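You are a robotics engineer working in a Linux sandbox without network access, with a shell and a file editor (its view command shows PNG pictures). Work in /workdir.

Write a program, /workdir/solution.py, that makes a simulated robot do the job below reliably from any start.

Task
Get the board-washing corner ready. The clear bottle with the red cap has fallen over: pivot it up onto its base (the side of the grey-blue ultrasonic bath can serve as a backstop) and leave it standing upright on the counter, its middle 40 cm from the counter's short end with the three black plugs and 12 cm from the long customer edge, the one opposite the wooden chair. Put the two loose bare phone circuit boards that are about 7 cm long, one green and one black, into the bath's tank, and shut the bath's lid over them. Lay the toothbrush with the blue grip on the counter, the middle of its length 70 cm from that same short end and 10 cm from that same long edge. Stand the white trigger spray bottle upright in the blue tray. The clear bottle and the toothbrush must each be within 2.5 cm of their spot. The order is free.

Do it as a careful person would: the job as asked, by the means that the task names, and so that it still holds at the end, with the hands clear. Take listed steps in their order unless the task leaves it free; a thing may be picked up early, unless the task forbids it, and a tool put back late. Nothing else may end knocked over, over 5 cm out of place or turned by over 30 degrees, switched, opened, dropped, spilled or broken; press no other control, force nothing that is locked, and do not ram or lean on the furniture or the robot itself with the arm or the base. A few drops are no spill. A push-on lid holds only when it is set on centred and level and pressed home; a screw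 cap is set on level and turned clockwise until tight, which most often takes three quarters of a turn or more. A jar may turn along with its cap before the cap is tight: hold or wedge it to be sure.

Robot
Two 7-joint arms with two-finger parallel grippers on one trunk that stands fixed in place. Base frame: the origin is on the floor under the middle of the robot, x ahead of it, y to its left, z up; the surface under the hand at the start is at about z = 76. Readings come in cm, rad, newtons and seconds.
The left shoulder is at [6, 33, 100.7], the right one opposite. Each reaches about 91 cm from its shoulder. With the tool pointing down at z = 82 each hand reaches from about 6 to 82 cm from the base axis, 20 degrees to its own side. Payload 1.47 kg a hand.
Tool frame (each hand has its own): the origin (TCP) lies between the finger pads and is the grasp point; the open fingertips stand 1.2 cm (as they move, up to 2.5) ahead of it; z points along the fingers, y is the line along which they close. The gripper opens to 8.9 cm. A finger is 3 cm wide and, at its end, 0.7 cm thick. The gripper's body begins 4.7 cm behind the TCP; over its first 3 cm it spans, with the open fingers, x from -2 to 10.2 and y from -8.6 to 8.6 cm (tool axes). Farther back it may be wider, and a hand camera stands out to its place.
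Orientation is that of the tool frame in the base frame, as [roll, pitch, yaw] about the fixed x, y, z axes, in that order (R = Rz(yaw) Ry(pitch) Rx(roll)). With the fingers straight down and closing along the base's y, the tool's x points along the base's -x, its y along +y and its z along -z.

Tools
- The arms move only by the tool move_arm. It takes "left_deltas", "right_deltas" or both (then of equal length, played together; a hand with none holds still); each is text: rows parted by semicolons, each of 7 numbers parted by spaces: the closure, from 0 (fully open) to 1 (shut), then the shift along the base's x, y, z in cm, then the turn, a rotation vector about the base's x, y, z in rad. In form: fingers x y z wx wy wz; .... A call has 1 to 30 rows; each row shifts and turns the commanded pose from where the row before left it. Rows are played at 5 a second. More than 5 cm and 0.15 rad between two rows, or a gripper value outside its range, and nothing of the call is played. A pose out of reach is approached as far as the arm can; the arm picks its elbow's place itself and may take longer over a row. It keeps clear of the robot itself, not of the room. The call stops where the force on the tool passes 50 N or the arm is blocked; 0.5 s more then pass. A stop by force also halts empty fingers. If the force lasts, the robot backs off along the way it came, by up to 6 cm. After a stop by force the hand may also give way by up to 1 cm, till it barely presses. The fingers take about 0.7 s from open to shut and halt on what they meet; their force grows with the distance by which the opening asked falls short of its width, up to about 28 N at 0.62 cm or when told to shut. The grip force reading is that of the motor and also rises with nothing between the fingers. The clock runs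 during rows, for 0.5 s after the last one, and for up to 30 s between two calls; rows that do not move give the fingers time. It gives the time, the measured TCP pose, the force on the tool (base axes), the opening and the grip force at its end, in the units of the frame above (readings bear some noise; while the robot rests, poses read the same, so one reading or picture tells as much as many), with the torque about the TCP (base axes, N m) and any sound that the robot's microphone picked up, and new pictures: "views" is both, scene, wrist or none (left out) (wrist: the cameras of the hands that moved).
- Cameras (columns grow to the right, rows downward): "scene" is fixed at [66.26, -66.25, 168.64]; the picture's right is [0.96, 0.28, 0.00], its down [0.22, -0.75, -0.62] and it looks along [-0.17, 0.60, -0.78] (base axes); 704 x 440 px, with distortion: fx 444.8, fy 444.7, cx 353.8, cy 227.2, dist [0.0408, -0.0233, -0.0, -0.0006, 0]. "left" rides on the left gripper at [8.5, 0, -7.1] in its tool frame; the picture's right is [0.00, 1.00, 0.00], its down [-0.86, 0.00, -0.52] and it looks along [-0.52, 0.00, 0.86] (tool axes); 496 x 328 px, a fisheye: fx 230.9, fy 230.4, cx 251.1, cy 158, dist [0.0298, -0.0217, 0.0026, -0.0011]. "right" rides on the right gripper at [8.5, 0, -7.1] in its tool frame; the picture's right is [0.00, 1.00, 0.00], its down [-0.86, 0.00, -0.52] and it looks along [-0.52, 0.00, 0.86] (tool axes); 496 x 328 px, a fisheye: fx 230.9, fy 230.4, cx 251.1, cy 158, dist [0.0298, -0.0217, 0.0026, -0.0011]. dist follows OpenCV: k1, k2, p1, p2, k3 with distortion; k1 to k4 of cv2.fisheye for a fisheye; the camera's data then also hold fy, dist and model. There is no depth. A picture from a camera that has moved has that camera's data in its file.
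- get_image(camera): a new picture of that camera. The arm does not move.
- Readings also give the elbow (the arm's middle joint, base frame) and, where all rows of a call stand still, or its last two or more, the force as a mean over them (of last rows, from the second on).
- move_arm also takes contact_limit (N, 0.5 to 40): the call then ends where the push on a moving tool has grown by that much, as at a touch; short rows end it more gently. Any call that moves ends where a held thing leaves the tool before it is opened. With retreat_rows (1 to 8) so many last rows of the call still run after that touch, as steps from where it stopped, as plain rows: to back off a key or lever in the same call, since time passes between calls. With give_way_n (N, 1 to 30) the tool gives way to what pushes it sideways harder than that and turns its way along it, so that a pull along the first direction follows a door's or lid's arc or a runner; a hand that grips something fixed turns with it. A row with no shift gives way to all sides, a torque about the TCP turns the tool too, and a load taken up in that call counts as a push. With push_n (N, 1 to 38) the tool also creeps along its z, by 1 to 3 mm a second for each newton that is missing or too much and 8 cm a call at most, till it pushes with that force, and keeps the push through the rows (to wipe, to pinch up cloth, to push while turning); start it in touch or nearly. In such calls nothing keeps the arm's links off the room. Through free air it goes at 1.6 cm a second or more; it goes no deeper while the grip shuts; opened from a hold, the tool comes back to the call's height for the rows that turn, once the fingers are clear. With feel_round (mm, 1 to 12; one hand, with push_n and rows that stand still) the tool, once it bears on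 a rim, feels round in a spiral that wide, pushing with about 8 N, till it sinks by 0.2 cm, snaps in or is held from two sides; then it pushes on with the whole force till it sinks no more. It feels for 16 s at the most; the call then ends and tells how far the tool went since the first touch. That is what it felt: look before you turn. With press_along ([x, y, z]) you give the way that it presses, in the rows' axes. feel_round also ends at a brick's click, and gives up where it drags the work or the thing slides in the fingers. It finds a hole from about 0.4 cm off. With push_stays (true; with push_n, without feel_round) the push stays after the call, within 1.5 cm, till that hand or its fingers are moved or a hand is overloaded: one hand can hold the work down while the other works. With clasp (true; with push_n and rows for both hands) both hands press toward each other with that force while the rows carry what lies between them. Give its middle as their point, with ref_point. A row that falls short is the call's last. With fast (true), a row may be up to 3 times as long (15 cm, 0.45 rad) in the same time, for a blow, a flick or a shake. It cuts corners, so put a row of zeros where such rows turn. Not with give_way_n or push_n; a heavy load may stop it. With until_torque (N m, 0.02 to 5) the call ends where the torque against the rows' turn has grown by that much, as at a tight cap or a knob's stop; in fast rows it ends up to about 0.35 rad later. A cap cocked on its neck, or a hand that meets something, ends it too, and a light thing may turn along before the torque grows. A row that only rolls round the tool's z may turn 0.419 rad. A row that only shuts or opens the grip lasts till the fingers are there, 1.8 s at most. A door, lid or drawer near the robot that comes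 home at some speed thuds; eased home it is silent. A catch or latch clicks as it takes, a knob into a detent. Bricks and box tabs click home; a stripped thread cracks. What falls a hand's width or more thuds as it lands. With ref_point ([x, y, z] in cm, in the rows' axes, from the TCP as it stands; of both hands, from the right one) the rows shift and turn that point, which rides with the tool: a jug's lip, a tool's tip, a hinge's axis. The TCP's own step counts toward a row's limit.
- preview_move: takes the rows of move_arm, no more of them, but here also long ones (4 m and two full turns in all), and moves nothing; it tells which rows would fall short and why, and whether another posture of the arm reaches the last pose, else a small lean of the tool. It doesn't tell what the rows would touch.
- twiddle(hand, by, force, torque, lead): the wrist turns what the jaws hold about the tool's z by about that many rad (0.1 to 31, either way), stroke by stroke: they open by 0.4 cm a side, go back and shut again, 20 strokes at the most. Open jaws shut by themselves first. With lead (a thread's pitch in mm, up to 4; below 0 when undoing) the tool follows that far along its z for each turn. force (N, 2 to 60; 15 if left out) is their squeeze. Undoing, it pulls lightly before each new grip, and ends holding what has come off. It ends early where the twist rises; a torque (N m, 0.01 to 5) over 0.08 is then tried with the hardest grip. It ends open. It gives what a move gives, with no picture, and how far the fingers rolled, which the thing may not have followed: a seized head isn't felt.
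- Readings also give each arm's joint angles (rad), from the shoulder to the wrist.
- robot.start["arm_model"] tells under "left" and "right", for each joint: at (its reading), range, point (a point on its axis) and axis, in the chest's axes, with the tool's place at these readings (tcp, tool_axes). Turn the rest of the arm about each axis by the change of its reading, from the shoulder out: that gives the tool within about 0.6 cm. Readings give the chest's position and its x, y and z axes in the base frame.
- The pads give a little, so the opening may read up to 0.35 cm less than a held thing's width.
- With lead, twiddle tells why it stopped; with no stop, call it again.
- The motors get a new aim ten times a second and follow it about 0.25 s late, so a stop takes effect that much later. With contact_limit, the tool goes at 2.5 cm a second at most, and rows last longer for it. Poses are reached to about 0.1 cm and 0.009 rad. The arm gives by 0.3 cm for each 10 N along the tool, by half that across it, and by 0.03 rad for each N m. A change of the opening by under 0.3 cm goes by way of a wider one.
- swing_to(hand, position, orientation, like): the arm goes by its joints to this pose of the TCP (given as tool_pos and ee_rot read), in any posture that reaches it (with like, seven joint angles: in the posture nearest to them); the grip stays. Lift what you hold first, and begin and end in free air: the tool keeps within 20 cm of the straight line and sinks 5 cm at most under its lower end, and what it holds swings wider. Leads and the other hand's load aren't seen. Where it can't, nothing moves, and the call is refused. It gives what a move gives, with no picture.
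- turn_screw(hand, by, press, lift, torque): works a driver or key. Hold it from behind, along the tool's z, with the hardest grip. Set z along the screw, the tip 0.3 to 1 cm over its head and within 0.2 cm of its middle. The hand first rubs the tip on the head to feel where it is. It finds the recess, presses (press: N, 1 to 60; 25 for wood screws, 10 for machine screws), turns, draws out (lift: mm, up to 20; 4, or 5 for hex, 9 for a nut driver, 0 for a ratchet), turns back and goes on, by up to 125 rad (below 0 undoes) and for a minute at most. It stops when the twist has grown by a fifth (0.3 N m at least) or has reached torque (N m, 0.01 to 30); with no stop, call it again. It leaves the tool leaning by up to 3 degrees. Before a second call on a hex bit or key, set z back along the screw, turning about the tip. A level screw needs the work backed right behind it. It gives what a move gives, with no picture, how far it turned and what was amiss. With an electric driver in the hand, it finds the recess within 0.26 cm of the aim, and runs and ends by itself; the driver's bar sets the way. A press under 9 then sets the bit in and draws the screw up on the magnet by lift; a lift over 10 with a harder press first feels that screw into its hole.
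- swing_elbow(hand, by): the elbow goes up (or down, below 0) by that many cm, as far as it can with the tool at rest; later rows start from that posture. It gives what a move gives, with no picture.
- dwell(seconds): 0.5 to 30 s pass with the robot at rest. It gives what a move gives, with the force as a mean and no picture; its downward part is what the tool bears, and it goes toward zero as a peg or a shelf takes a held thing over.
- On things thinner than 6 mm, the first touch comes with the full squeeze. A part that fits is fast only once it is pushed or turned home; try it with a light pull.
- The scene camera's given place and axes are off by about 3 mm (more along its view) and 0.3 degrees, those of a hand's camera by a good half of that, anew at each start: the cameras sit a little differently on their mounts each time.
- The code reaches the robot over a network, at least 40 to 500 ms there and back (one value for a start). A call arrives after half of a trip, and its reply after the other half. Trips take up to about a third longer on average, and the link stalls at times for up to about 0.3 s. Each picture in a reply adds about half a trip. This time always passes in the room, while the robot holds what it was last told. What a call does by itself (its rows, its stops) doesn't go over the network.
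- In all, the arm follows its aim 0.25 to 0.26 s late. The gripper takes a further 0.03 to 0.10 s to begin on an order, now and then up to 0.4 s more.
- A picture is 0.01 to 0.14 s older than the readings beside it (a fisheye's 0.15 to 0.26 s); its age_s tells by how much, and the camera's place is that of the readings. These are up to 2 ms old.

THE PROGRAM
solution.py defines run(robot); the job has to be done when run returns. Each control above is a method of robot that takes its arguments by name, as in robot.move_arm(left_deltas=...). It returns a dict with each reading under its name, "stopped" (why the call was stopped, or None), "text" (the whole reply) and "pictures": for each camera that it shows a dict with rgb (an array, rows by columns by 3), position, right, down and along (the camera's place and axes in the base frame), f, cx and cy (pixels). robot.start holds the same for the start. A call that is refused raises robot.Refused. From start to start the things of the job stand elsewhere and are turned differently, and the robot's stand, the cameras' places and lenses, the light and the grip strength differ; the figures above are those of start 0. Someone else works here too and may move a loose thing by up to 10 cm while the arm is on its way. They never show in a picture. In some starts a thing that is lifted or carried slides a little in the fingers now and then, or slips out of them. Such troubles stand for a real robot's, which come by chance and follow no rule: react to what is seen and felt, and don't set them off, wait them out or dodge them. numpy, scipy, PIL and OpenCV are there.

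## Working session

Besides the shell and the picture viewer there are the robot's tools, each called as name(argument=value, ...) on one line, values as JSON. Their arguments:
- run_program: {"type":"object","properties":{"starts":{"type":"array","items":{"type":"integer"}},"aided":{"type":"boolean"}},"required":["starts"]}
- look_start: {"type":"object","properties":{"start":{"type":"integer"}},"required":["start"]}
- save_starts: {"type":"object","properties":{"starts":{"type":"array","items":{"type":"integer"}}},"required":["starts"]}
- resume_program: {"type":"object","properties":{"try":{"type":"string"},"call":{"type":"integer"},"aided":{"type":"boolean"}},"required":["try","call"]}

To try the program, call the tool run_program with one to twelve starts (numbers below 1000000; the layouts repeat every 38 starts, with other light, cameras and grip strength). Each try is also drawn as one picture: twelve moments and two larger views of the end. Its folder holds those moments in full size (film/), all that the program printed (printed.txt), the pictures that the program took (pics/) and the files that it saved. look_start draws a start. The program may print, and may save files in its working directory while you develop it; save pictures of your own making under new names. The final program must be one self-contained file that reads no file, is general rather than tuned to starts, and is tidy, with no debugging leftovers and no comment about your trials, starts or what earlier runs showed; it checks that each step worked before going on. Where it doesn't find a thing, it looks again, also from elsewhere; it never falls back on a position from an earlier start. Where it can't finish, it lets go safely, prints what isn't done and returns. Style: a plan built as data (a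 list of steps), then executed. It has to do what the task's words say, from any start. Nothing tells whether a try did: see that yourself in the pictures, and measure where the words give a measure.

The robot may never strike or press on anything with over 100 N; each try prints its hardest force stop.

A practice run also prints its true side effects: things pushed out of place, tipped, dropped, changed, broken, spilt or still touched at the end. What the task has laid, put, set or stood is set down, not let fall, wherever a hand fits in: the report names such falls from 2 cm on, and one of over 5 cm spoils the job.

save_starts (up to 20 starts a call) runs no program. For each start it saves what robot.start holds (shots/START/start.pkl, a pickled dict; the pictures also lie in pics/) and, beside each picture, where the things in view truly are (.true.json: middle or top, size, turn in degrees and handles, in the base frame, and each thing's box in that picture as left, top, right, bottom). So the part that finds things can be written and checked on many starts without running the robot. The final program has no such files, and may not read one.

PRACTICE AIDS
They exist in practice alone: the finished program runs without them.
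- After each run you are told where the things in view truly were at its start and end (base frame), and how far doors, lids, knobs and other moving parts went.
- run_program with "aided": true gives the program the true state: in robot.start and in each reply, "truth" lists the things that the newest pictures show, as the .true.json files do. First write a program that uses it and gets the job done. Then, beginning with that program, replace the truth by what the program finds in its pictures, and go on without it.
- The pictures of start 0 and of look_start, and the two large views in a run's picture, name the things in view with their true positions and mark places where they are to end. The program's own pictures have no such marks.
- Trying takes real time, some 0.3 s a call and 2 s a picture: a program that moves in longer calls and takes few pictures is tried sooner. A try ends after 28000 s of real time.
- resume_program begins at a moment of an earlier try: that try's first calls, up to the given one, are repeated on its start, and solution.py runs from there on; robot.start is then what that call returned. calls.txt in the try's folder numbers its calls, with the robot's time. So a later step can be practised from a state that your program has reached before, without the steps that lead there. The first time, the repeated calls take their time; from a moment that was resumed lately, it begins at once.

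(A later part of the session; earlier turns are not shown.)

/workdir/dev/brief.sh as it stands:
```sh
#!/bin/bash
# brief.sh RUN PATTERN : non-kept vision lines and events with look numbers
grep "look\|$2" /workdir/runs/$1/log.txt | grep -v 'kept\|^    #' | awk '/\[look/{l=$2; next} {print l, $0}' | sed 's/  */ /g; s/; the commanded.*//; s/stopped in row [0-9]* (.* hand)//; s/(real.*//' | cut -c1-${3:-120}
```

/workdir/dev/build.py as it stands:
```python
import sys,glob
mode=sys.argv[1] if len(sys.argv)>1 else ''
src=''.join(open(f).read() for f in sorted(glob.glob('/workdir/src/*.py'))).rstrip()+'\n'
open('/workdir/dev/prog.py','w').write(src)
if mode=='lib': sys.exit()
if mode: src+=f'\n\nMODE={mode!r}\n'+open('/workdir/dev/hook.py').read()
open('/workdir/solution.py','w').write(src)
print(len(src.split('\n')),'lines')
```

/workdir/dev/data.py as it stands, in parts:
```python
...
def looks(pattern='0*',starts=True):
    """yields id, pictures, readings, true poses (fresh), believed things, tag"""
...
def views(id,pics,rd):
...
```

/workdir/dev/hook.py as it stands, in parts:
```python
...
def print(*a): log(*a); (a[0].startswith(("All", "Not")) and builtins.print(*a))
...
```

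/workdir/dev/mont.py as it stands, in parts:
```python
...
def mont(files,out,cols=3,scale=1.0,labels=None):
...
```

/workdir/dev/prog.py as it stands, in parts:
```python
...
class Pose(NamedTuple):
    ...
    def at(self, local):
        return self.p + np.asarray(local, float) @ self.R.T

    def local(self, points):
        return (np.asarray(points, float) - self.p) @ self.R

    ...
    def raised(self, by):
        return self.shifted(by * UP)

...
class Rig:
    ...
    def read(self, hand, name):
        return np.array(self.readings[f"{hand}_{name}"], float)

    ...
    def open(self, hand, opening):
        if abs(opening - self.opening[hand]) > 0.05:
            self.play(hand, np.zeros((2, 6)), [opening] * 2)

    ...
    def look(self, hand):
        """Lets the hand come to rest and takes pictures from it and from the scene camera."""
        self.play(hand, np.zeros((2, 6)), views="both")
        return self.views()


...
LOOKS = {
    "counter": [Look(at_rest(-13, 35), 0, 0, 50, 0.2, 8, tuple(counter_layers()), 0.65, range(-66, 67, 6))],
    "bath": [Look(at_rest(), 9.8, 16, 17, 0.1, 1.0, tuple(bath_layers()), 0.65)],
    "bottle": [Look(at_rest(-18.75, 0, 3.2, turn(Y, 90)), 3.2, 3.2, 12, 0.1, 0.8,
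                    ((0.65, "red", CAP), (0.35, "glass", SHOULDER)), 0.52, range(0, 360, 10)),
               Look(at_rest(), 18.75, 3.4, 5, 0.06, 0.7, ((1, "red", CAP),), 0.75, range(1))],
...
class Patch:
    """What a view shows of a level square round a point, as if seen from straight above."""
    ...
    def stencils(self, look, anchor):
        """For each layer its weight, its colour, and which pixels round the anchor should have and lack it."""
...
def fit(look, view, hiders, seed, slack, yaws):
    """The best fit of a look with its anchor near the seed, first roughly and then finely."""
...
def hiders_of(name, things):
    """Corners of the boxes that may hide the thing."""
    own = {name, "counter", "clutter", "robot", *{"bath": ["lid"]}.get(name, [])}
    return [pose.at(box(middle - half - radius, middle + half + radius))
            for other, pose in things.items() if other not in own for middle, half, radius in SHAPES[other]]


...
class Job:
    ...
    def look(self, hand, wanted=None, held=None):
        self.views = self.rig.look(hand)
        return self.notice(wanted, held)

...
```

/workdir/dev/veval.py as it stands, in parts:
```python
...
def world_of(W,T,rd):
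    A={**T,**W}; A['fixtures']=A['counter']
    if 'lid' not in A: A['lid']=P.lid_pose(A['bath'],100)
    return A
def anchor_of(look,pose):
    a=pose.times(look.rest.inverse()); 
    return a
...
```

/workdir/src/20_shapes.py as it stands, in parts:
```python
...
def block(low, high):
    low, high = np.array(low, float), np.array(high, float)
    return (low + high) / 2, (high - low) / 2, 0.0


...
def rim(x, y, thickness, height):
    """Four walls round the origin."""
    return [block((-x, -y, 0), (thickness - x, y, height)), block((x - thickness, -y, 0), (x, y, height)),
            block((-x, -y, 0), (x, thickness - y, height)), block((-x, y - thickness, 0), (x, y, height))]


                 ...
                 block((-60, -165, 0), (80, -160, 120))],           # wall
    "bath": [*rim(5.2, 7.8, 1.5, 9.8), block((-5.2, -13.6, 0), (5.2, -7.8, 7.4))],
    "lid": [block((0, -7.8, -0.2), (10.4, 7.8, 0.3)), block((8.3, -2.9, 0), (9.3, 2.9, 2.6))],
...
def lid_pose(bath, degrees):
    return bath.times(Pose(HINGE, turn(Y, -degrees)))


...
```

```bash
cd /workdir; cat dev/hook.py 2>/dev/null | head -150; cat dev/veval.py dev/vshow.py dev/data.py
```

```text
import sys, pickle, time, os
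sys.path.insert(0, '/workdir/dev')
import world, types
np.set_printoptions(precision=2, suppress=True, linewidth=200)
_P = types.SimpleNamespace(**globals())
_S = dict(truth={}, fresh={}, n=0, calls=0, t0=time.time())
_call = Rig.call
import builtins
_LOG = open('log.txt', 'w', buffering=1)
def log(*a): builtins.print(*a, file=_LOG)
def print(*a): log(*a); (a[0].startswith(("All", "Not")) and builtins.print(*a))
def _take(reply):
    if reply.get('pictures'):
        T = world.keyed(reply.get('truth') or [])
        _S['fresh'] = T; _S['truth'].update(T)
        pickle.dump(dict(pictures=reply['pictures'], truth=T, all=dict(_S['truth']), readings={k: v for k, v in reply.items() if k not in ('pictures', 'text', 'truth')}, things={k: tuple(v) for k, v in _S['job'].things.items()} if 'job' in _S else {}, doubts=dict(_S['job'].doubts) if 'job' in _S else {}, tag=_S.get('tag')), open('look%02d.pkl' % _S['n'], 'wb'))
        log('      [look %d]' % _S['n']); _S['n'] += 1
def call(self, control, **a):
    r = _call(self, control, **a); _S['calls'] += 1
    h = a.get('hand') or ('left' if 'left_deltas' in a else 'right')
    L = {**self.readings, **r}
    if control == 'preview_move':
        log('    #%d preview' % _S['calls'], r['text'][:200]); return r
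    log('    #%d %s %s t%.0f' % (_S['calls'], control[:2], h[0], L['time_s']), L[h + '_tool_pos'], 'F', r.get(h + '_mean force', L[h + '_wrist_force']), 'q', np.round(L[h + '_joint angles'], 1), 'w', L[h + '_grip_width'], 'lim', a.get('contact_limit', ''), 'TOUCH' if 'as was asked' in (r['stopped'] or '') else r['stopped'] or '', [l[:160] for l in r['text'].split('\n') if not l.startswith(('left_', 'right_', 'time', 'chest', 'stopped in', 'truth', '{', '[', 'left joints', 'right joints', 'picture'))] or '')
    _take(r); return r
Rig.call = call
_init = Job.__init__
def init(self, robot):
    _init(self, robot); _take(robot.start); _S['job'] = self
Job.__init__ = init
_attempt = attempt
def attempt(what, action):
    log('==', what, '(real %.0f s)' % (time.time() - _S['t0'])); _S['tag'] = what
    return _attempt(what, action)
def _true(name):
    F = dict(_S['truth'])
    F.pop('lid', None)
    if 'lid' in _S['fresh']: F['lid'] = _S['fresh']['lid']
    return world.poses(_P, F).get(name), any(world.NAMES.get(k) == name for k in _S['fresh'])
def _err(name, pose):
    true, fresh = _true(name)
    if true is None: return ''
    if name == 'bottle':
        d = pose.at((0, 0, 19)) - true.at((0, 0, 19)); y = 0 if pose.R[2, 2] > .9 else wrapped(heading(pose.R[:, 2]) - heading(true.R[:, 2]))
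    elif name == 'counter':
        return 'err spots %s %s' % tuple(true.local(pose.at(s))[:2] - s[:2] for s in (BOTTLE_SPOT, BRUSH_SPOT))
    else:
        d = pose.p - true.p; y = wrapped(pose.yaw - true.yaw)
        if name == 'tray': y = (y + 90) % 180 - 90
        if pose.R[2, 2] * true.R[2, 2] < 0: y = 999
    bad = (np.linalg.norm(d[:2]) > 1.5 or abs(y) > 12) and fresh
    return 'err %s %.0f%s%s' % (d, y, '' if fresh else ' stale', ' BAD' if bad else '')
def _wrap(f, label):
    def g(name, *a):
        t0 = time.time(); r = f(name, *a); s = r[0] if label == 'track' else r
        if label == 'track' and not r[1]: return r
        log('      %s %s' % (label, name), 'None' if not s else ('kept' if s.share == 0 else 'm%.2f sh%.2f d%.2f' % s[1:]) + ' %s %.0f ' % (s.pose.p, s.pose.yaw) + _err(name, s.pose), '%.1fs' % (time.time() - t0))
        return r
    return g
track, detect, find_in_tank = _wrap(track, 'track'), _wrap(detect, 'detect'), _wrap(find_in_tank, 'tank')
_fc = find_counter
def find_counter(views):
    s = _fc(views); log('      counter', s and ('m%.2f sh%.2f d%.2f ' % s[1:] + _err('counter', s.pose))); return s

if MODE.startswith('slip'):
    _bring, _play = Job.bring, Rig.play
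    _I = dict(done=set(), armed=None, rng=None)
    def bring(self, name, route, grip, trail):
        if _I['rng'] is None:
            _I['rng'] = np.random.default_rng(int(abs(self.things['sprayer' if 'sprayer' in self.things else 'bath'].p[:2] @ (977, 131))))
        key = name + str('tank' if route.legs['lift'].poses[0].p[2] > 95 and name in BOARDS else '')
        if key not in _I['done'] and (MODE == 'slip' or any(w in name for w in MODE.split('-')[1:])):
            _I['done'].add(key)
            way = np.array([trail[-1].p] + [p.p for leg in ('lift', 'carry') for p in route.legs[leg].poses])
            total = np.linalg.norm(np.diff(way, axis=0), axis=1).sum(); first = np.linalg.norm(way[1] - way[0])
            _I['armed'] = [0.7 * first + _I['rng'].random() * (total - 0.7 * first), grip]
            log('  INJECT', name, 'at %.1f of %.1f (lift %.1f)' % (_I['armed'][0], total, first))
        try: return _bring(self, name, route, grip, trail)
        finally: _I['armed'] = None
    def play(self, hand, steps, openings=None, **options):
        if _I['armed'] and not openings:
            left, grip = _I['armed']; run = np.cumsum(np.linalg.norm(np.array(steps)[:, :3], axis=1))
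            if run[-1] < left: _I['armed'][0] -= run[-1]
            else:
                _I['armed'] = None; k = max(0, int(np.searchsorted(run, left)) - (0 if grip.weight else 2)); shut = self.opening[hand]
                steps = np.vstack([steps, np.zeros((3, 6))])[:min(30, k + 4)]
                wide = self.read(hand, 'grip_width') + 0.45
                r = _play(self, hand, steps, [shut] * k + [wide] * (len(steps) - k), **options)
                _play(self, hand, np.zeros((3, 6)), [shut] * 3)
                if not r['stopped']: r['stopped'] = 'injected: as was asked' if grip.weight else 'injected: the held thing left the tool'
                return r
        return _play(self, hand, steps, openings, **options)
    Job.bring, Rig.play = bring, play
import os; os.environ['OMP_NUM_THREADS']=os.environ['OPENBLAS_NUM_THREADS']='1'
import sys,time; sys.path.insert(0,'/workdir/dev')
from data import *; import cv2; cv2.setNumThreads(1)
SYM={'tray':180}
def world_of(W,T,rd):
    A={**T,**W}; A['fixtures']=A['counter']
    if 'lid' not in A: A['lid']=P.lid_pose(A['bath'],100)
    return A
def anchor_of(look,pose):
    a=pose.times(look.rest.inverse()); 
    return a
def err(name,got,true):
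    if name=='bottle':
        if (got.R[2,2]>.9)!=(true.R[2,2]>.9): return 9.,0.,np.zeros(2)
        d=(got.at((0,0,19))-true.at((0,0,19)))[:2]
        return np.linalg.norm(d),0. if got.R[2,2]>.9 else P.wrapped(P.heading(got.R[:,2])-P.heading(true.R[:,2])),d
    y=P.wrapped(got.yaw-true.yaw)
    if name=='tray': y=(y+90)%180-90
    if 'board' in name and got.R[2,2]*true.R[2,2]<0: y=170
    return P.apart(got.p,true.p),y,true.local(got.p)[:2]
def job(item):
    id,pics,rd,W,T,tag=item; out=[]
    if 'counter' not in W: return out
    A=world_of(W,T,rd)
    for k,v in views(id,pics,rd).items():
        for name in NAMES:
            if name not in W: continue
            true=W[name]
            if name=='bath' and A['lid'].R[0,0]>0.5: continue
            held=any(np.linalg.norm(true.p[:2]-rd[h+'_tool_pos'][:2])<6 and any(abs(rd[h+'_grip_width']-w)<.3 for w in (7.2,4.4,3.37,2.4,1.5)) for h in P.HANDS)
            if 'board' in name and true.p[2]>77 or held and name!='bath': continue
            H=P.hiders_of(name,A); t0=time.time(); S=[]
            for li,look in enumerate(P.LOOKS[name]):
                for seed in P.seeds(look,v,H,A['counter'],lambda p:A['counter'].local(p)[...,0]<45):
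                    s=P.fit(look,v,H,seed,0.5*look.size+1,look.turns)
                    if s: S.append(((s.margin+look.needs),s.share,s.doubt,*err(name,s.pose,true),li))
            t1=time.time()
            look=max(P.LOOKS[name],key=lambda l:anchor_of(l,true).R[2,2]); a=anchor_of(look,true)
            s=P.fit(look,v,H,a.p+[.4,-.3,0],1.5,[a.yaw+3,a.yaw-12] if len(look.turns)>1 else [0])
            out.append(dict(id=id,cam=k,tag=tag,name=name,found=S,track=s and ((s.margin+look.needs),s.share,s.doubt,*err(name,s.pose,true)),t=(t1-t0,time.time()-t1)))
    return out
if __name__=='__main__':
    NAMES=[n.replace('_',' ') for n in sys.argv[1].split(',')]; step=int(sys.argv[2]) if len(sys.argv)>2 else 1
    from multiprocessing import Pool
    items=[x for i,x in enumerate(looks('01[1-9]*')) if i%step==0]
    R=sum(Pool(2).map(job,items,4),[])
    np.set_printoptions(precision=2,suppress=True,linewidth=200)
    for name in NAMES:
        r=[x for x in R if x['name']==name]; pickle.dump(r,open(f'/tmp/ve_{name}.pkl','wb'))
        needs=P.LOOKS[name][0].needs
        print('==',name,len(r),'time',np.mean([x['t'] for x in r],0))
        for lo,hi in ((0,.6),(.6,1.1),(1.1,2),(2,3)):
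            t=[x['track'] for x in r if x['track'] and x['track'][1]>.6 and lo<x['track'][2]<=hi]
            if t:
                a=np.array([x[:5] for x in t]); print(f' doubt {lo}-{hi} n={len(t)} q(2,10,50)',np.percentile(a[:,0],[2,10,50]),'err(50,90,100)',np.percentile(a[:,3],[50,90,100]),'yaw',np.percentile(abs(a[:,4]),[50,90,100]),'bias',np.median([x[5] for x in t],0))
        bad=lambda s:s[3]>max(2,1.5*s[2]) or abs(s[4])>25
        fp=sorted([(round(s[0],2),round(s[1],2),round(s[2],1),round(s[3],1),round(s[4]),x['id'],x['cam'][0]) for x in r for s in x['found'] if bad(s) and s[1]>.6 and s[2]<3 and not any(not bad(g) and g[0]*g[1]>s[0]*s[1] for g in x['found'])],reverse=True)
        print(' false:',*[' '.join(map(str,f))+';' for f in fp[:8]])
        miss=[(x['id'],x['cam'][0],round(x['track'][2],1)) for x in r if x['track'] and x['track'][1]>.6 and x['track'][0]>needs and x['track'][2]<2 and not any(not bad(s) and s[0]>needs for s in x['found'])]
        print(' missed by search:',len(miss),miss[:8])
        low=sorted([(round(x['track'][0],2),round(x['track'][1],2),round(x['track'][2],1),x['id'],x['cam'][0]) for x in r if x['track'] and x['track'][1]>.6 and x['track'][2]<1.2])
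        print(' lowest:',*[' '.join(map(str,f))+';' for f in low[:6]])
import sys; sys.path.insert(0,'/workdir/dev')
from data import *; import cv2; from mont import mont
from veval import world_of, anchor_of
def get(id):
    if id[0]=='s':
        s=int(id[1:]); st=pickle.load(open(f'/workdir/shots/{s}/start.pkl','rb')); W=world.poses(P,world.start_truth(s)); return id,st['pictures'],st,W,dict(W),'start'
    run,k=id.split('/'); d=pickle.load(open(f"/workdir/runs/{run.replace('_','_start')}/look{k}.pkl",'rb')); F=dict(d['truth'])
    for k in ('customer side_top','ultrasonic tank_top'):
        if k in d['all']: F[k]=d['all'][k]
    return id,d['pictures'],d['readings'],world.poses(P,F),{k:P.Pose(*v) for k,v in d['things'].items()},d['tag']
def draw(look,v,H,anchor,size=240,zoom=1.0):
    p=P.Patch(v,anchor.p+look.height*P.UP,look.reach,look.pitch,H)
    t=p.tones; g=t.light*3/(1+np.exp(t.red)+np.exp(t.blue)); rgb=(np.dstack([g*np.exp(t.blue),g,g*np.exp(t.red)])*220).clip(0,255).astype(np.uint8)
    out=[rgb]; qs=[]
    for w,c,i,a in p.stencils(look,anchor):
        s=p.signs(c); im=np.dstack([((s+.5)*255).astype(np.uint8)]*3); qs.append(float((s*(i-a)).sum()))
        im[...,2]=np.where(a>0,im[...,2]//2+127,im[...,2]); im[...,1]=np.where(i>0,im[...,1]//2+127,im[...,1]); im[...,0]=np.where((i>0)|(a>0),im[...,0]//2,im[...,0])
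        out.append(im)
    h=len(rgb); c=int(h*(1-1/zoom)/2)
    return np.hstack([cv2.resize(o[c:h-c,c:h-c][::-1],(size,size)) for o in out]),qs
def show(name,specs,cols=2,mode='track',size=240,zoom=1.0):
    ims=[];L=[]
    for spec in specs:
        id,c=spec.split(); id,pics,rd,W,T,tag=get(id); A=world_of(W,T,rd); v=[v for k,v in views(id,pics,rd).items() if k[0]==c or (c=='h' and k!='scene')][0]
        H=P.hiders_of(name,A)
        if mode=='search':
            S=[(P.fit(look,v,H,seed,0.5*look.size+1,look.turns),look) for look in P.LOOKS[name] for seed in P.seeds(look,v,H,A['counter'],lambda p:A['counter'].local(p)[...,0]<45)]
            s,look=max([x for x in S if x[0]],key=lambda x:x[0].margin*x[0].share); a=anchor_of(look,s.pose)
        else:
            look=max(P.LOOKS[name],key=lambda l:anchor_of(l,W[name]).R[2,2]); a=anchor_of(look,W[name])
            if mode=='track': a=anchor_of(look,P.fit(look,v,H,a.p,1.5,[a.yaw]).pose)
        im,qs=draw(look,v,H,P.level(a.p,a.yaw),size,zoom); ims.append(im); L.append(spec+' '+' '.join('%.2f'%q for q in qs))
    mont(ims,'/workdir/v/a.png',cols,1,L)
if __name__=='__main__':
    show(sys.argv[1].replace('_',' '),sys.argv[3].split(','),int(sys.argv[4]) if len(sys.argv)>4 else 2,sys.argv[2],zoom=float(sys.argv[5]) if len(sys.argv)>5 else 1)
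import sys,glob,pickle,json; sys.path.insert(0,'/workdir/dev')
import numpy as np, prog as P, world
def looks(pattern='0*',starts=True):
    """yields id, pictures, readings, true poses (fresh), believed things, tag"""
    if starts:
        for s in range(38):
            st=pickle.load(open(f'/workdir/shots/{s}/start.pkl','rb'))
            W=world.poses(P,world.start_truth(s))
            yield f's{s}',st['pictures'],st,W,dict(W),'start'
    for f in sorted(glob.glob(f'/workdir/runs/{pattern}/look*.pkl')):
        d=pickle.load(open(f,'rb'))
        if not d['all']: continue
        F=dict(d['truth'])
        for k in ('customer side_top','ultrasonic tank_top'):
            if k in d['all']: F[k]=d['all'][k]
        yield f.split('/')[-2].replace('start','')+'/'+f.split('look')[-1][:-4],d['pictures'],d['readings'],world.poses(P,F),{k:P.Pose(*v) for k,v in d['things'].items()},d['tag'] or 'start'
import types
_START={}
def views(id,pics,rd):
    if 'arm_model' in rd: st=rd
    else:
        run=id.split('/')[0]
        if run not in _START: _START[run]=pickle.load(open('/workdir/runs/'+run.replace('_','_start')+'/look00.pkl','rb'))['readings']
        st=_START[run]
    rig=P.Rig(types.SimpleNamespace(start=st)); rig.readings.update(rd); rig.readings['pictures']=pics
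    return dict(zip(pics,rig.views()))
```

```bash
cd /workdir; export OMP_NUM_THREADS=1; python3 dev/build.py lib; grep -n "tank " runs/015_start*/log.txt | grep -v "== \|^.*: *put\|    #" | head -20; cat dev/dumps.py dev/tr.py dev/mont.py; sed -n 1,80p dev/world.py
```

```text
runs/015_start90/log.txt:352:      tank black board None 0.4s
runs/015_start90/log.txt:558:      tank black board None 0.3s
runs/015_start90/log.txt:811:      tank black board None 0.7s
runs/015_start90/log.txt:995:      tank black board None 0.4s
runs/015_start90/log.txt:1220:      tank black board None 0.7s
runs/015_start90/log.txt:1325:      tank black board None 0.3s
import pickle,glob,sys,os,cv2,numpy as np
sys.path.insert(0,'/workdir/dev')
from mont import mont
def load(f): return pickle.load(open(f,'rb'))
if __name__=='__main__':
    run=sys.argv[1]; cam=sys.argv[2]; out=sys.argv[3]
    fs=sorted(glob.glob(f'/workdir/runs/{run}/look*.pkl'),key=lambda f:int(f.split('look')[-1][:-4]))
    if len(sys.argv)>4: fs=[fs[int(i)] for i in sys.argv[4].split(',')]
    ims=[];L=[]
    for f in fs:
        d=load(f)
        for k,p in d['pictures'].items():
            if (k=='scene')==(cam=='scene'): ims.append(p['rgb'][...,::-1].copy()); L.append(f.split('look')[-1][:-4]+' '+k[0]+' '+str(d['tag'])[:22])
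    mont(ims,out,3 if cam=='scene' else 4,float(sys.argv[5]) if len(sys.argv)>5 else 1.0,L)
import pickle,sys
run=sys.argv[1]
for n in sys.argv[2].split(','):
    d=pickle.load(open(f'/workdir/runs/{run}/look{int(n):02d}.pkl','rb'))
    print(n,'; '.join(f"{k} {v['centre']} y{v.get('yaw')} t{v.get('tilt')}" for k,v in d['truth'].items() if 'centre' in v and any(w in k for w in sys.argv[3].split(','))))
import cv2,sys,numpy as np
def mont(files,out,cols=3,scale=1.0,labels=None):
    ims=[]
    for i,f in enumerate(files):
        im=cv2.imread(f) if isinstance(f,str) else f.copy()
        if scale!=1: im=cv2.resize(im,None,fx=scale,fy=scale,interpolation=cv2.INTER_CUBIC if scale>1 else cv2.INTER_AREA)
        cv2.putText(im,str(labels[i] if labels else i),(5,20),0,0.6,(0,255,255),2)
        ims.append(im)
    h=max(i.shape[0] for i in ims);w=max(i.shape[1] for i in ims)
    rows=(len(ims)+cols-1)//cols
    M=np.zeros((rows*h,cols*w,3),np.uint8)
    for i,im in enumerate(ims):
        M[i//cols*h:i//cols*h+im.shape[0],i%cols*w:i%cols*w+im.shape[1]]=im
    cv2.imwrite(out,M)
if __name__=='__main__':
    cam=sys.argv[1]; ss=sys.argv[3:]
    mont([f'shots/{s}/pics/000_{cam}.png' for s in ss],sys.argv[2],3,1.0,ss)
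"""truth -> poses"""
import json,pickle,numpy as np
NAMES={'corroded green phone board':'green board','corroded black phone board':'black board','board brush':'brush','alcohol spray':'sprayer','blue parts tray':'tray','bath fluid bottle':'bottle'}
def keyed(things):
    return {t['name']+('_top' if 'top' in t else ''):t for t in things}
def start_truth(s):
    T={}
    for c in ('scene','left','right'):
        T.update(keyed(json.load(open(f'/workdir/shots/{s}/pics/000_{c}.true.json'))['things']))
    return T
def poses(P,T):
    W={}
    if 'customer side_top' in T:
        t=T['customer side_top']; yaw=P.wrapped(t['yaw']-90)
        if abs(yaw)>90: yaw=P.wrapped(yaw+180)
        W['counter']=P.level(P.level(t['top'],yaw).at((-12.5,80,0)),yaw)
    if 'ultrasonic tank_top' in T:
        t=T['ultrasonic tank_top']; yaw=P.wrapped(t['yaw']-90)
        if abs(yaw)>90: yaw=P.wrapped(yaw+180)
        W['bath']=P.level(t['top'],yaw)
    elif 'counter' in W: W['bath']=P.level(W['counter'].at((33.5,-32,0)),W['counter'].yaw)
    for k,n in NAMES.items():
        if k not in T: continue
        t=T[k]; c=np.array(t['centre'],float); pose=P.level(c,t['yaw'])
        if n=='sprayer':
            pose=P.level(pose.at((.45,0,0)),t['yaw'])
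            if t['tilt']>15: continue
        if 'board' in n:
            if c[2]>78: pose=pose.raised(c[2]-76.15)
            if t['tilt']>90: pose=P.Pose(pose.p,pose.R@P.turn(P.X,180))
        if n=='bottle':
            if t['tilt']<20: pose=P.level(T['lid']['centre'] if 'lid' in T and T['lid']['centre'][2]>90 else c,0)
            elif 'lid' in T:
                cap=np.array(T['lid']['centre'],float); a=P.unit(cap-c); R=P.turn(P.UP,P.heading(a))@P.turn(P.Y,90-np.degrees(np.arcsin(a[2])))
                pose=P.Pose(cap-a*P.CAP_HEIGHT,R)
            else: continue
        W[n]=pose
    return W
```

```bash
cd /workdir; export OMP_NUM_THREADS=1; cat > dev/tank.py <<'E'
import sys; sys.path.insert(0,'/workdir/dev')
from data import *; import cv2; from mont import mont
from veval import world_of
from vshow import draw
pat=sys.argv[1]
ims=[];L=[];seen=set()
for id,pics,rd,W,T,tag in looks(pat,False):
    if 'bath' not in W: continue
    for h in P.HANDS:
        if h not in pics: continue
        loc=W['bath'].local(rd[h+'_tool_pos'])
        if np.hypot(*loc[:2])<1.5 and abs(loc[2]-27)<1:
            A=world_of(W,T,rd); v=views(id,pics,rd)[h]
            ins={n:round(W[n].p[2],2) for n in P.BOARDS if n in W and W[n].p[2]>80}
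            key=(id.split('/')[0],str(ins))
            if key in seen: continue
            seen.add(key)
            out=[]
            for n in P.BOARDS:
                H=P.hiders_of(n,{k:p for k,p in A.items() if k not in P.BOARDS})
                lk=[look._replace(rest=look.rest.raised(P.TANK_FLOOR), height=P.TANK_FLOOR + 0.3, needs=0) for look in P.LOOKS[n]]
                S=[P.fit(l,v,H,A['bath'].p,3.5,l.turns) for l in lk]
                s=max(S,key=lambda s:s.margin); out.append('%s q%.2f sh%.2f'%(n[0],s.margin,s.share))
            print(id,ins,out)
            p=P.Patch(v,A['bath'].at((0,0,5.6)),8,0.05,[])
            t=p.tones; g=t.light*3/(1+np.exp(t.red)+np.exp(t.blue)); rgb=(np.dstack([g*np.exp(t.blue),g,g*np.exp(t.red)])*220).clip(0,255).astype(np.uint8)
            ims.append(rgb[::-1,40:-40].copy()); L.append(id)
mont(ims,'/workdir/v/a.png',6,1,L)
E
python3 dev/tank.py '01[1-9]*'
```

```text
013_0/22 {'green board': np.float64(81.35), 'black board': np.float64(81.65)} ['g q0.34 sh0.84', 'b q0.57 sh1.00']
013_10/22 {'green board': np.float64(81.65), 'black board': np.float64(81.35)} ['g q0.48 sh1.00', 'b q0.40 sh0.43']
015_108/45 {'green board': np.float64(81.65), 'black board': np.float64(81.35)} ['g q0.47 sh1.00', 'b q0.40 sh0.97']
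015_111/36 {'green board': np.float64(81.35), 'black board': np.float64(81.65)} ['g q0.21 sh1.00', 'b q0.44 sh1.00']
015_77/23 {'green board': np.float64(81.35), 'black board': np.float64(81.65)} ['g q0.33 sh0.59', 'b q0.48 sh0.85']
015_79/25 {'green board': np.float64(81.35), 'black board': np.float64(81.65)} ['g q0.24 sh1.00', 'b q0.49 sh0.73']
015_81/28 {'green board': np.float64(81.35), 'black board': np.float64(81.65)} ['g q0.25 sh1.00', 'b q0.44 sh0.99']
015_84/22 {'green board': np.float64(81.65), 'black board': np.float64(81.35)} ['g q0.65 sh0.95', 'b q0.27 sh1.00']
015_87/32 {'green board': np.float64(81.65), 'black board': np.float64(81.35)} ['g q0.58 sh1.00', 'b q0.45 sh0.55']
015_90/115 {'black board': np.float64(81.35)} ['g q0.26 sh1.00', 'b q0.58 sh1.00']
015_94/20 {'green board': np.float64(81.35), 'black board': np.float64(81.65)} ['g q0.26 sh0.83', 'b q0.32 sh1.00']
015_98/36 {'green board': np.float64(81.35), 'black board': np.float64(81.65)} ['g q0.26 sh0.47', 'b q0.32 sh1.00']
```

View /workdir/v/a.png

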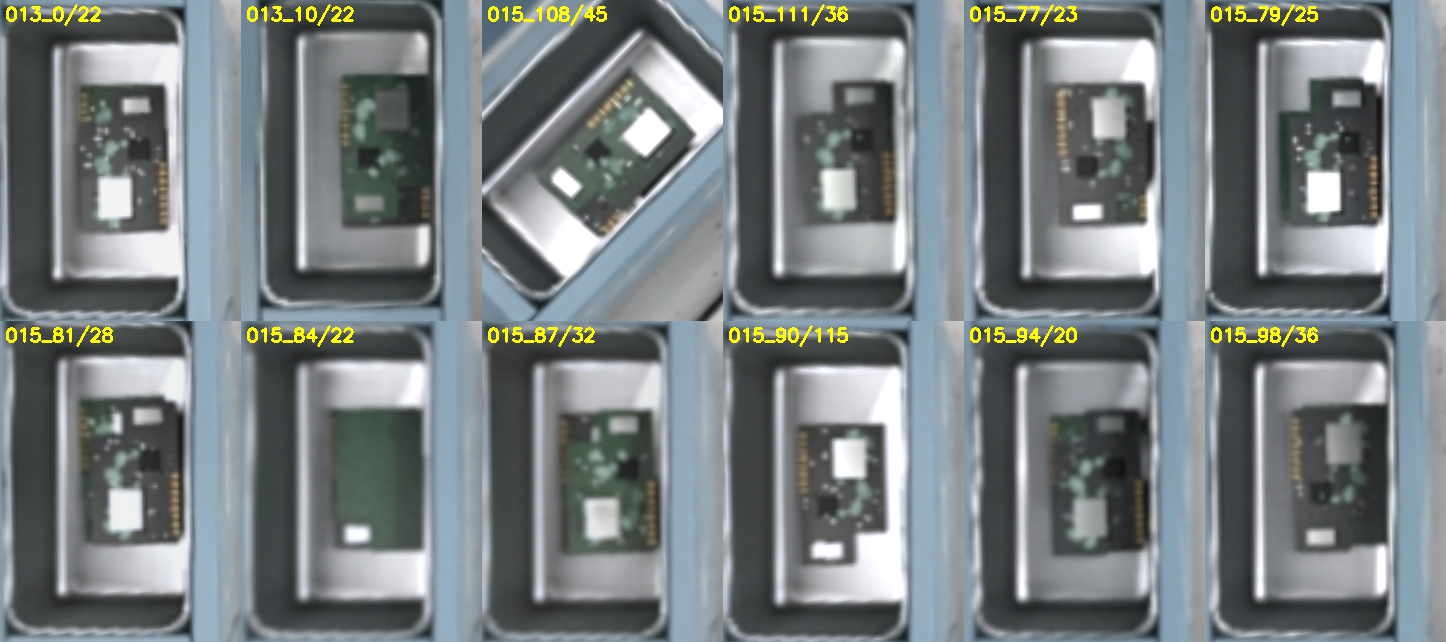

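```bash
cd /workdir; dev/brief.sh 015_start90 "board" 150 | sed -n 1,60p
```

```text
0] detect green board m0.01 sh1.00 d1.70 [54.08 41.64 76. ] -179 err [-4.42 20.34 0. ] -75 BAD 5.1s
0] detect black board m0.24 sh1.00 d1.10 [54.56 41.4 76. ] -179 err [-0.04 -0.1 0. ] -1 4.2s
1] track black board m0.25 sh1.00 d0.80 [54.64 41.24 76. ] -179 err [ 0.04 -0.26 0. ] -1 1.1s
2] track green board m0.01 sh1.00 d1.52 [54.96 41.72 76. ] -179 err [-3.54 20.42 0. ] -75 BAD 0.7s
3] == put the green board into the tank if it lies free 
4] track black board m0.23 sh1.00 d0.46 [54.48 41.32 76. ] -179 err [-0.12 -0.18 0. ] -1 0.4s
9] detect green board m0.06 sh1.00 d2.94 [55. 41.6 76. ] -179 err [-3.5 20.3 0. ] -75 BAD 1.0s
10] track green board m0.01 sh1.00 d1.18 [54.6 41.04 76. ] -179 err [-3.9 19.74 0. ] -75 BAD 0.3s
11] track black board m0.23 sh1.00 d0.46 [54.72 41.4 76. ] -179 err [ 0.12 -0.1 0. ] -1 0.4s
11] INJECT green board at 17.3 of 48.9 (lift 22.5)
11] put the green board into the tank if it lies free: the left arm injected: the held thing left the tool
11] == put the green board into the tank if it lies free 
12] detect green board m0.08 sh1.00 d2.93 [54.76 41.36 76. ] 169 err [-3.74 20.06 0. ] -87 BAD 0.9s
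13] track green board m0.08 sh1.00 d2.93 [54.76 41.28 76. ] 169 err [-3.74 19.98 0. ] -87 BAD 0.4s
14] track green board m0.06 sh1.00 d2.93 [54.76 41.28 76. ] 169 err [-3.74 19.98 0. ] -87 BAD 0.4s
15] track green board m0.08 sh1.00 d2.93 [54.76 41.28 76. ] 169 err [-3.74 19.98 0. ] -87 BAD 0.3s
16] detect green board m0.05 sh1.00 d2.93 [54.76 41.28 76. ] 169 err [-3.74 19.98 0. ] -87 BAD 1.0s
17] track green board m0.01 sh1.00 d1.17 [54.36 40.72 76. ] 169 err [-4.14 19.42 0. ] -87 BAD 0.3s
18] track black board m0.24 sh1.00 d0.47 [54.24 41.08 76. ] 168 err [-0.06 -0.22 0. ] -1 0.4s
19] track black board None 0.3s
19] detect black board None 1.2s
20] track black board None 0.4s
20] detect black board None 1.3s
20] == put the black board into the tank if it lies free 
21] track black board None 0.4s
21] detect black board None 1.4s
22] track black board None 0.4s
22] detect black board None 1.3s
23] track black board None 0.4s
23] detect black board None 1.4s
24] track black board None 0.5s
24] detect black board None 1.5s
25] track black board None 0.4s
25] detect black board None 1.5s
26] detect black board None 2.7s
27] track black board None 0.4s
27] detect black board None 1.6s
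28] track black board None 0.4s
28] detect black board None 1.4s
29] track black board None 1.2s
29] detect black board None 1.3s
30] detect black board None 1.3s
31] detect black board None 0.9s
32] tank black board None 0.4s
32] put the black board into the tank if it lies free: the black board is not to be seen
33] detect black board None 0.8s
34] detect black board None 1.2s
34] == stand the bottle clear of the boards 
35] detect black board None 1.4s
35] stand the bottle clear of the boards: the bottle has slid down in the fingers or met something
35] == stand the bottle clear of the boards 
36] detect black board None 2.1s
37] detect black board None 1.5s
38] detect black board None 1.6s
39] detect black board None 3.1s
39] stand the bottle clear of the boards: the bottle is not standing
39] == put the black board into the tank 
40] detect black board None 1.9s
41] detect black board None 2.1s
42] detect black board None 1.5s
```

```bash
cd /workdir; export OMP_NUM_THREADS=1; cat > dev/rival.py <<'E'
import os; os.environ['OMP_NUM_THREADS']=os.environ['OPENBLAS_NUM_THREADS']='1'
import sys; sys.path.insert(0,'/workdir/dev')
from data import *; import cv2; cv2.setNumThreads(1)
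from veval import world_of, anchor_of
def job(item):
    id,pics,rd,W,T,tag=item; out=[]
    if 'counter' not in W: return out
    A=world_of(W,T,rd)
    for k,v in views(id,pics,rd).items():
        for name in P.BOARDS:
            if name not in W or W[name].p[2]>77: continue
            true=W[name]; H=P.hiders_of(name,A)
            i=int(true.R[2,2]<0); own=P.LOOKS[name][i]; a=anchor_of(own,true)
            s=P.fit(own,v,H,a.p,1.0,[a.yaw])
            if not s or s.share<0.6 or s.doubt>3: continue
            other=[b for b in P.BOARDS if b!=name][0]; riv=P.LOOKS[other][i]
            r=P.fit(riv,v,H,a.p,1.0,[a.yaw])
            a=anchor_of(own,s.pose)
            p=P.Patch(v,a.p+own.height*P.UP,own.reach,own.pitch,H)
            w,c,ins,ar=next(p.stencils(own,a)); m=(ins>0)&(p.clear>0)
            g=p.tones.green; ring=(ar>0)&(p.clear>0)
            out.append((id,k[0],name[0],s.doubt,s.margin,r.margin,np.median(g[m]),np.percentile(g[m],30),np.median(g[ring])))
    return out
if __name__=='__main__':
    from multiprocessing import Pool
    items=[x for i,x in enumerate(looks('01[1-9]*')) if i<38 or i%2==0]
    R=sum(Pool(2).map(job,items,4),[]); pickle.dump(R,open('/tmp/rival.pkl','wb'))
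    np.set_printoptions(precision=3,suppress=True,linewidth=200)
    for n in 'gb':
        for lo,hi in ((0,.6),(.6,1.1),(1.1,2),(2,3)):
            a=np.array([x[3:] for x in R if x[2]==n and lo<x[3]<=hi])
            pc=lambda v:np.percentile(v,[0,2,50,98,100])
            print(n,lo,hi,len(a),'own',pc(a[:,1]),'riv',pc(a[:,2]),'wrong',int(((a[:,2]>0)&(a[:,2]>a[:,1])).sum()),'rivpos',int((a[:,2]>0).sum()),'\n    med',pc(a[:,3]),'p30',pc(a[:,4]))
E
time python3 dev/rival.py
```

```text
g 0 0.6 36 own [-0.192 -0.187  0.223  0.288  0.296] riv [-0.404 -0.393 -0.153 -0.054 -0.036] wrong 0 rivpos 0 
    med [0.071 0.072 0.153 0.347 0.352] p30 [0.056 0.056 0.12  0.292 0.297]
g 0.6 1.1 117 own [-0.385 -0.092  0.264  0.306  0.313] riv [-0.453 -0.366 -0.147 -0.047 -0.028] wrong 0 rivpos 0 
    med [0.034 0.065 0.162 0.283 0.366] p30 [0.026 0.045 0.125 0.218 0.287]
g 1.1 2 140 own [0.004 0.019 0.259 0.302 0.305] riv [-0.535 -0.484 -0.142 -0.02   0.008] wrong 0 rivpos 1 
    med [0.077 0.088 0.156 0.296 0.336] p30 [0.04  0.058 0.12  0.235 0.301]
g 2 3 77 own [-0.121  0.139  0.294  0.305  0.309] riv [-0.309 -0.289 -0.157 -0.11  -0.093] wrong 0 rivpos 0 
    med [0.081 0.117 0.217 0.397 0.41 ] p30 [0.015 0.07  0.162 0.374 0.378]
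b 0 0.6 44 own [-0.119 -0.113  0.227  0.279  0.279] riv [-0.372 -0.369 -0.102 -0.043 -0.037] wrong 0 rivpos 0 
    med [-0.001 -0.     0.019  0.04   0.04 ] p30 [-0.008 -0.004  0.01   0.027  0.029]
b 0.6 1.1 97 own [-0.157 -0.12   0.213  0.263  0.281] riv [-0.375 -0.333 -0.101 -0.019  0.026] wrong 0 rivpos 2 
    med [-0.005  0.003  0.021  0.05   0.06 ] p30 [-0.009 -0.003  0.012  0.032  0.04 ]
b 1.1 2 146 own [-0.183 -0.165  0.22   0.272  0.293] riv [-0.482 -0.332 -0.079  0.02   0.027] wrong 0 rivpos 5 
    med [-0.004  0.004  0.026  0.084  0.088] p30 [-0.01  -0.002  0.017  0.033  0.035]
b 2 3 61 own [-0.085 -0.021  0.218  0.254  0.263] riv [-0.252 -0.213 -0.025  0.092  0.098] wrong 0 rivpos 21 
    med [0.009 0.013 0.04  0.066 0.067] p30 [0.005 0.007 0.027 0.049 0.049]
real	0m29.604s
user	0m54.294s
sys	0m1.969s
```

```bash
cd /workdir; export OMP_NUM_THREADS=1; python3 - <<'E'
import re
p='src/20_shapes.py'; s=open(p).read()
s=s.replace('''    "bath": [*rim(5.2, 7.8, 1.5, 9.8), block((-5.2, -13.6, 0), (5.2, -7.8, 7.4))],''','''    "bath": [*rim(5.2, 7.8, 1.5, 9.8), block((-5.2, -7.8, 0), (5.2, 7.8, 3)), block((-5.2, -13.6, 0), (5.2, -7.8, 7.4))],''')
open(p,'w').write(s)
E
python3 dev/build.py lib; cat > dev/tank.py <<'E'
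import sys; sys.path.insert(0,'/workdir/dev')
from data import *; import cv2; from mont import mont
from veval import world_of
pat=sys.argv[1]
ims=[];L=[];seen=set()
for id,pics,rd,W,T,tag in looks(pat,False):
    if 'bath' not in W: continue
    for h in P.HANDS:
        if h not in pics: continue
        loc=W['bath'].local(pics[h]['position'])
        if np.hypot(*loc[:2])<16 and loc[2]>22 and rd[h+'_grip_width']>8:
            A=world_of(W,T,rd); v=views(id,pics,rd)[h]
            if A['lid'].R[0,0]>0.5: continue
            ins={n[0]:float(round(W[n].p[2],2)) for n in P.BOARDS if n in W and W[n].p[2]>80}
            key=(id.split('/')[0],str(ins),round(loc[2]/4))
            if key in seen: continue
            bath=T.get('bath',A['bath'])
            H=P.hiders_of('green board',{'bath':bath,'lid':P.lid_pose(bath,100)})
            p=P.Patch(v,bath.at((0,0,5.5)),8,0.1,H)
            ticks=np.arange(-p.half,p.half+1)*p.pitch
            x,y,_=np.moveaxis(bath.local(p.middle+ticks[:,None]*P.X+ticks[:,None,None]*P.Y),-1,0)
            floor=(abs(x)<3.3)&(abs(y)<5.9)&(p.clear>0)
            if floor.sum()*.01<40: continue
            seen.add(key)
            t=p.tones; ref=np.percentile(t.light[floor],85)
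            dark=floor&(t.light<0.6*ref); g=cv2.GaussianBlur(t.green,(0,0),2)
            G=dark&(g>0.08); B=dark&(g<0.05)
            op=lambda m:cv2.morphologyEx(m.astype(np.uint8),cv2.MORPH_OPEN,np.ones((5,5),np.uint8)).sum()*.01
            print(id,np.round(loc),ins,'floor %.0f ref %.2f green %.1f black %.1f'%(floor.sum()*.01,ref,op(G),op(B)))
            gg=t.light*3/(1+np.exp(t.red)+np.exp(t.blue)); rgb=(np.dstack([gg*np.exp(t.blue),gg,gg*np.exp(t.red)])*220).clip(0,255).astype(np.uint8)
            rgb[~floor]//=2
            ims.append(rgb[::-1,20:-20].copy()); L.append(id[2:])
mont(ims,'/workdir/v/a.png',12,1,L)
E
python3 dev/tank.py '01[3-9]*'
```

```text
013_0/06 [ 9.  1. 32.] {'g': 81.35} floor 70 ref 1.13 green 9.4 black 11.7
013_0/18 [ 9.  0. 32.] {'g': 81.35, 'b': 81.65} floor 70 ref 1.13 green 1.7 black 31.8
013_0/22 [ 9.  0. 34.] {'g': 81.35, 'b': 81.65} floor 72 ref 1.07 green 2.2 black 30.4
013_10/06 [ 7.  0. 35.] {'b': 81.35} floor 77 ref 0.75 green 0.0 black 24.4
013_10/18 [ 7.  1. 35.] {'g': 81.65, 'b': 81.35} floor 76 ref 0.78 green 18.1 black 4.0
015_102/05 [-10.  -0.  49.] {'g': 81.35} floor 74 ref 1.13 green 23.2 black 7.4
015_102/17 [10.  0. 32.] {'g': 81.35, 'b': 81.65} floor 70 ref 0.89 green 7.7 black 25.0
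015_105/14 [ 1.  0. 48.] {'g': 81.35} floor 78 ref 0.73 green 27.6 black 0.7
015_105/23 [ 7.  0. 34.] {'g': 81.35, 'b': 81.65} floor 76 ref 0.71 green 11.6 black 31.5
015_108/05 [-5.  3. 48.] {} floor 78 ref 1.08 green 0.0 black 26.4
015_108/11 [ 9.  1. 32.] {'b': 81.35} floor 69 ref 1.26 green 0.0 black 33.5
015_108/15 [-12.  -9.  48.] {'b': 81.35} floor 71 ref 1.26 green 0.2 black 40.2
015_108/41 [ 9.  1. 32.] {'g': 81.65, 'b': 81.35} floor 69 ref 1.24 green 7.7 black 18.4
015_108/45 [ 9.  1. 34.] {'g': 81.65, 'b': 81.35} floor 72 ref 1.15 green 10.3 black 16.5
015_111/05 [-2.  3. 47.] {} floor 78 ref 1.05 green 0.0 black 15.5
015_111/22 [ 7.  0. 35.] {'g': 81.35} floor 75 ref 0.94 green 15.4 black 9.0
015_111/32 [ 7.  1. 34.] {'g': 81.35, 'b': 81.65} floor 75 ref 0.84 green 0.0 black 25.0
015_77/08 [ 7.  0. 34.] {'g': 81.35} floor 75 ref 1.03 green 13.4 black 13.4
015_77/15 [ 8.  0. 34.] {'g': 81.35, 'b': 81.65} floor 74 ref 1.04 green 0.5 black 35.1
015_79/08 [ 9.  1. 32.] {'g': 81.35} floor 70 ref 1.00 green 15.2 black 5.2
015_79/21 [10.  0. 32.] {'g': 81.35, 'b': 81.65} floor 69 ref 1.12 green 2.4 black 30.9
015_79/25 [ 9.  0. 34.] {'g': 81.35, 'b': 81.65} floor 72 ref 0.99 green 3.7 black 27.6
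015_81/05 [-10.   6.  48.] {} floor 73 ref 1.11 green 0.0 black 18.7
015_81/19 [ 9.  1. 32.] {'g': 81.35} floor 70 ref 1.06 green 8.9 black 6.0
015_81/24 [10.  0. 32.] {'g': 81.35, 'b': 81.65} floor 69 ref 1.07 green 1.4 black 27.3
015_81/28 [ 9.  0. 34.] {'g': 81.35, 'b': 81.65} floor 72 ref 0.99 green 2.2 black 26.6
015_84/05 [-5.  1. 48.] {} floor 78 ref 1.20 green 0.0 black 24.1
015_84/10 [10.  0. 32.] {'b': 81.35} floor 69 ref 1.16 green 0.0 black 31.9
015_84/16 [10.  0. 32.] {'g': 81.65, 'b': 81.35} floor 69 ref 1.06 green 23.7 black 12.6
015_84/22 [ 9.  0. 34.] {'g': 81.65, 'b': 81.35} floor 72 ref 0.97 green 25.2 black 11.2
015_87/10 [ 9.  0. 32.] {'b': 81.35} floor 70 ref 1.01 green 0.0 black 26.3
015_87/28 [10.  0. 32.] {'g': 81.65, 'b': 81.35} floor 69 ref 0.96 green 14.7 black 9.8
015_87/32 [ 9.  0. 34.] {'g': 81.65, 'b': 81.35} floor 72 ref 0.87 green 16.2 black 4.2
015_90/09 [-4. -3. 48.] {} floor 78 ref 1.10 green 0.0 black 24.5
015_90/109 [-4. -2. 49.] {'b': 81.35} floor 78 ref 0.94 green 1.2 black 34.9
015_90/115 [ 9. -0. 34.] {'b': 81.35} floor 72 ref 1.15 green 0.0 black 30.3
015_90/20 [10. -0. 32.] {'b': 81.35} floor 69 ref 1.17 green 0.0 black 29.4
015_94/08 [ 7.  0. 35.] {'g': 81.35} floor 77 ref 0.77 green 15.2 black 0.0
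015_94/19 [ 7.  0. 34.] {'g': 81.35, 'b': 81.65} floor 75 ref 0.70 green 1.3 black 22.8
015_98/05 [-9.  6. 48.] {} floor 76 ref 1.11 green 0.0 black 19.2
015_98/25 [ 7.  0. 34.] {'g': 81.35} floor 75 ref 0.83 green 23.3 black 0.6
015_98/35 [ 7.  0. 34.] {'g': 81.35, 'b': 81.65} floor 74 ref 0.84 green 1.0 black 24.6
```

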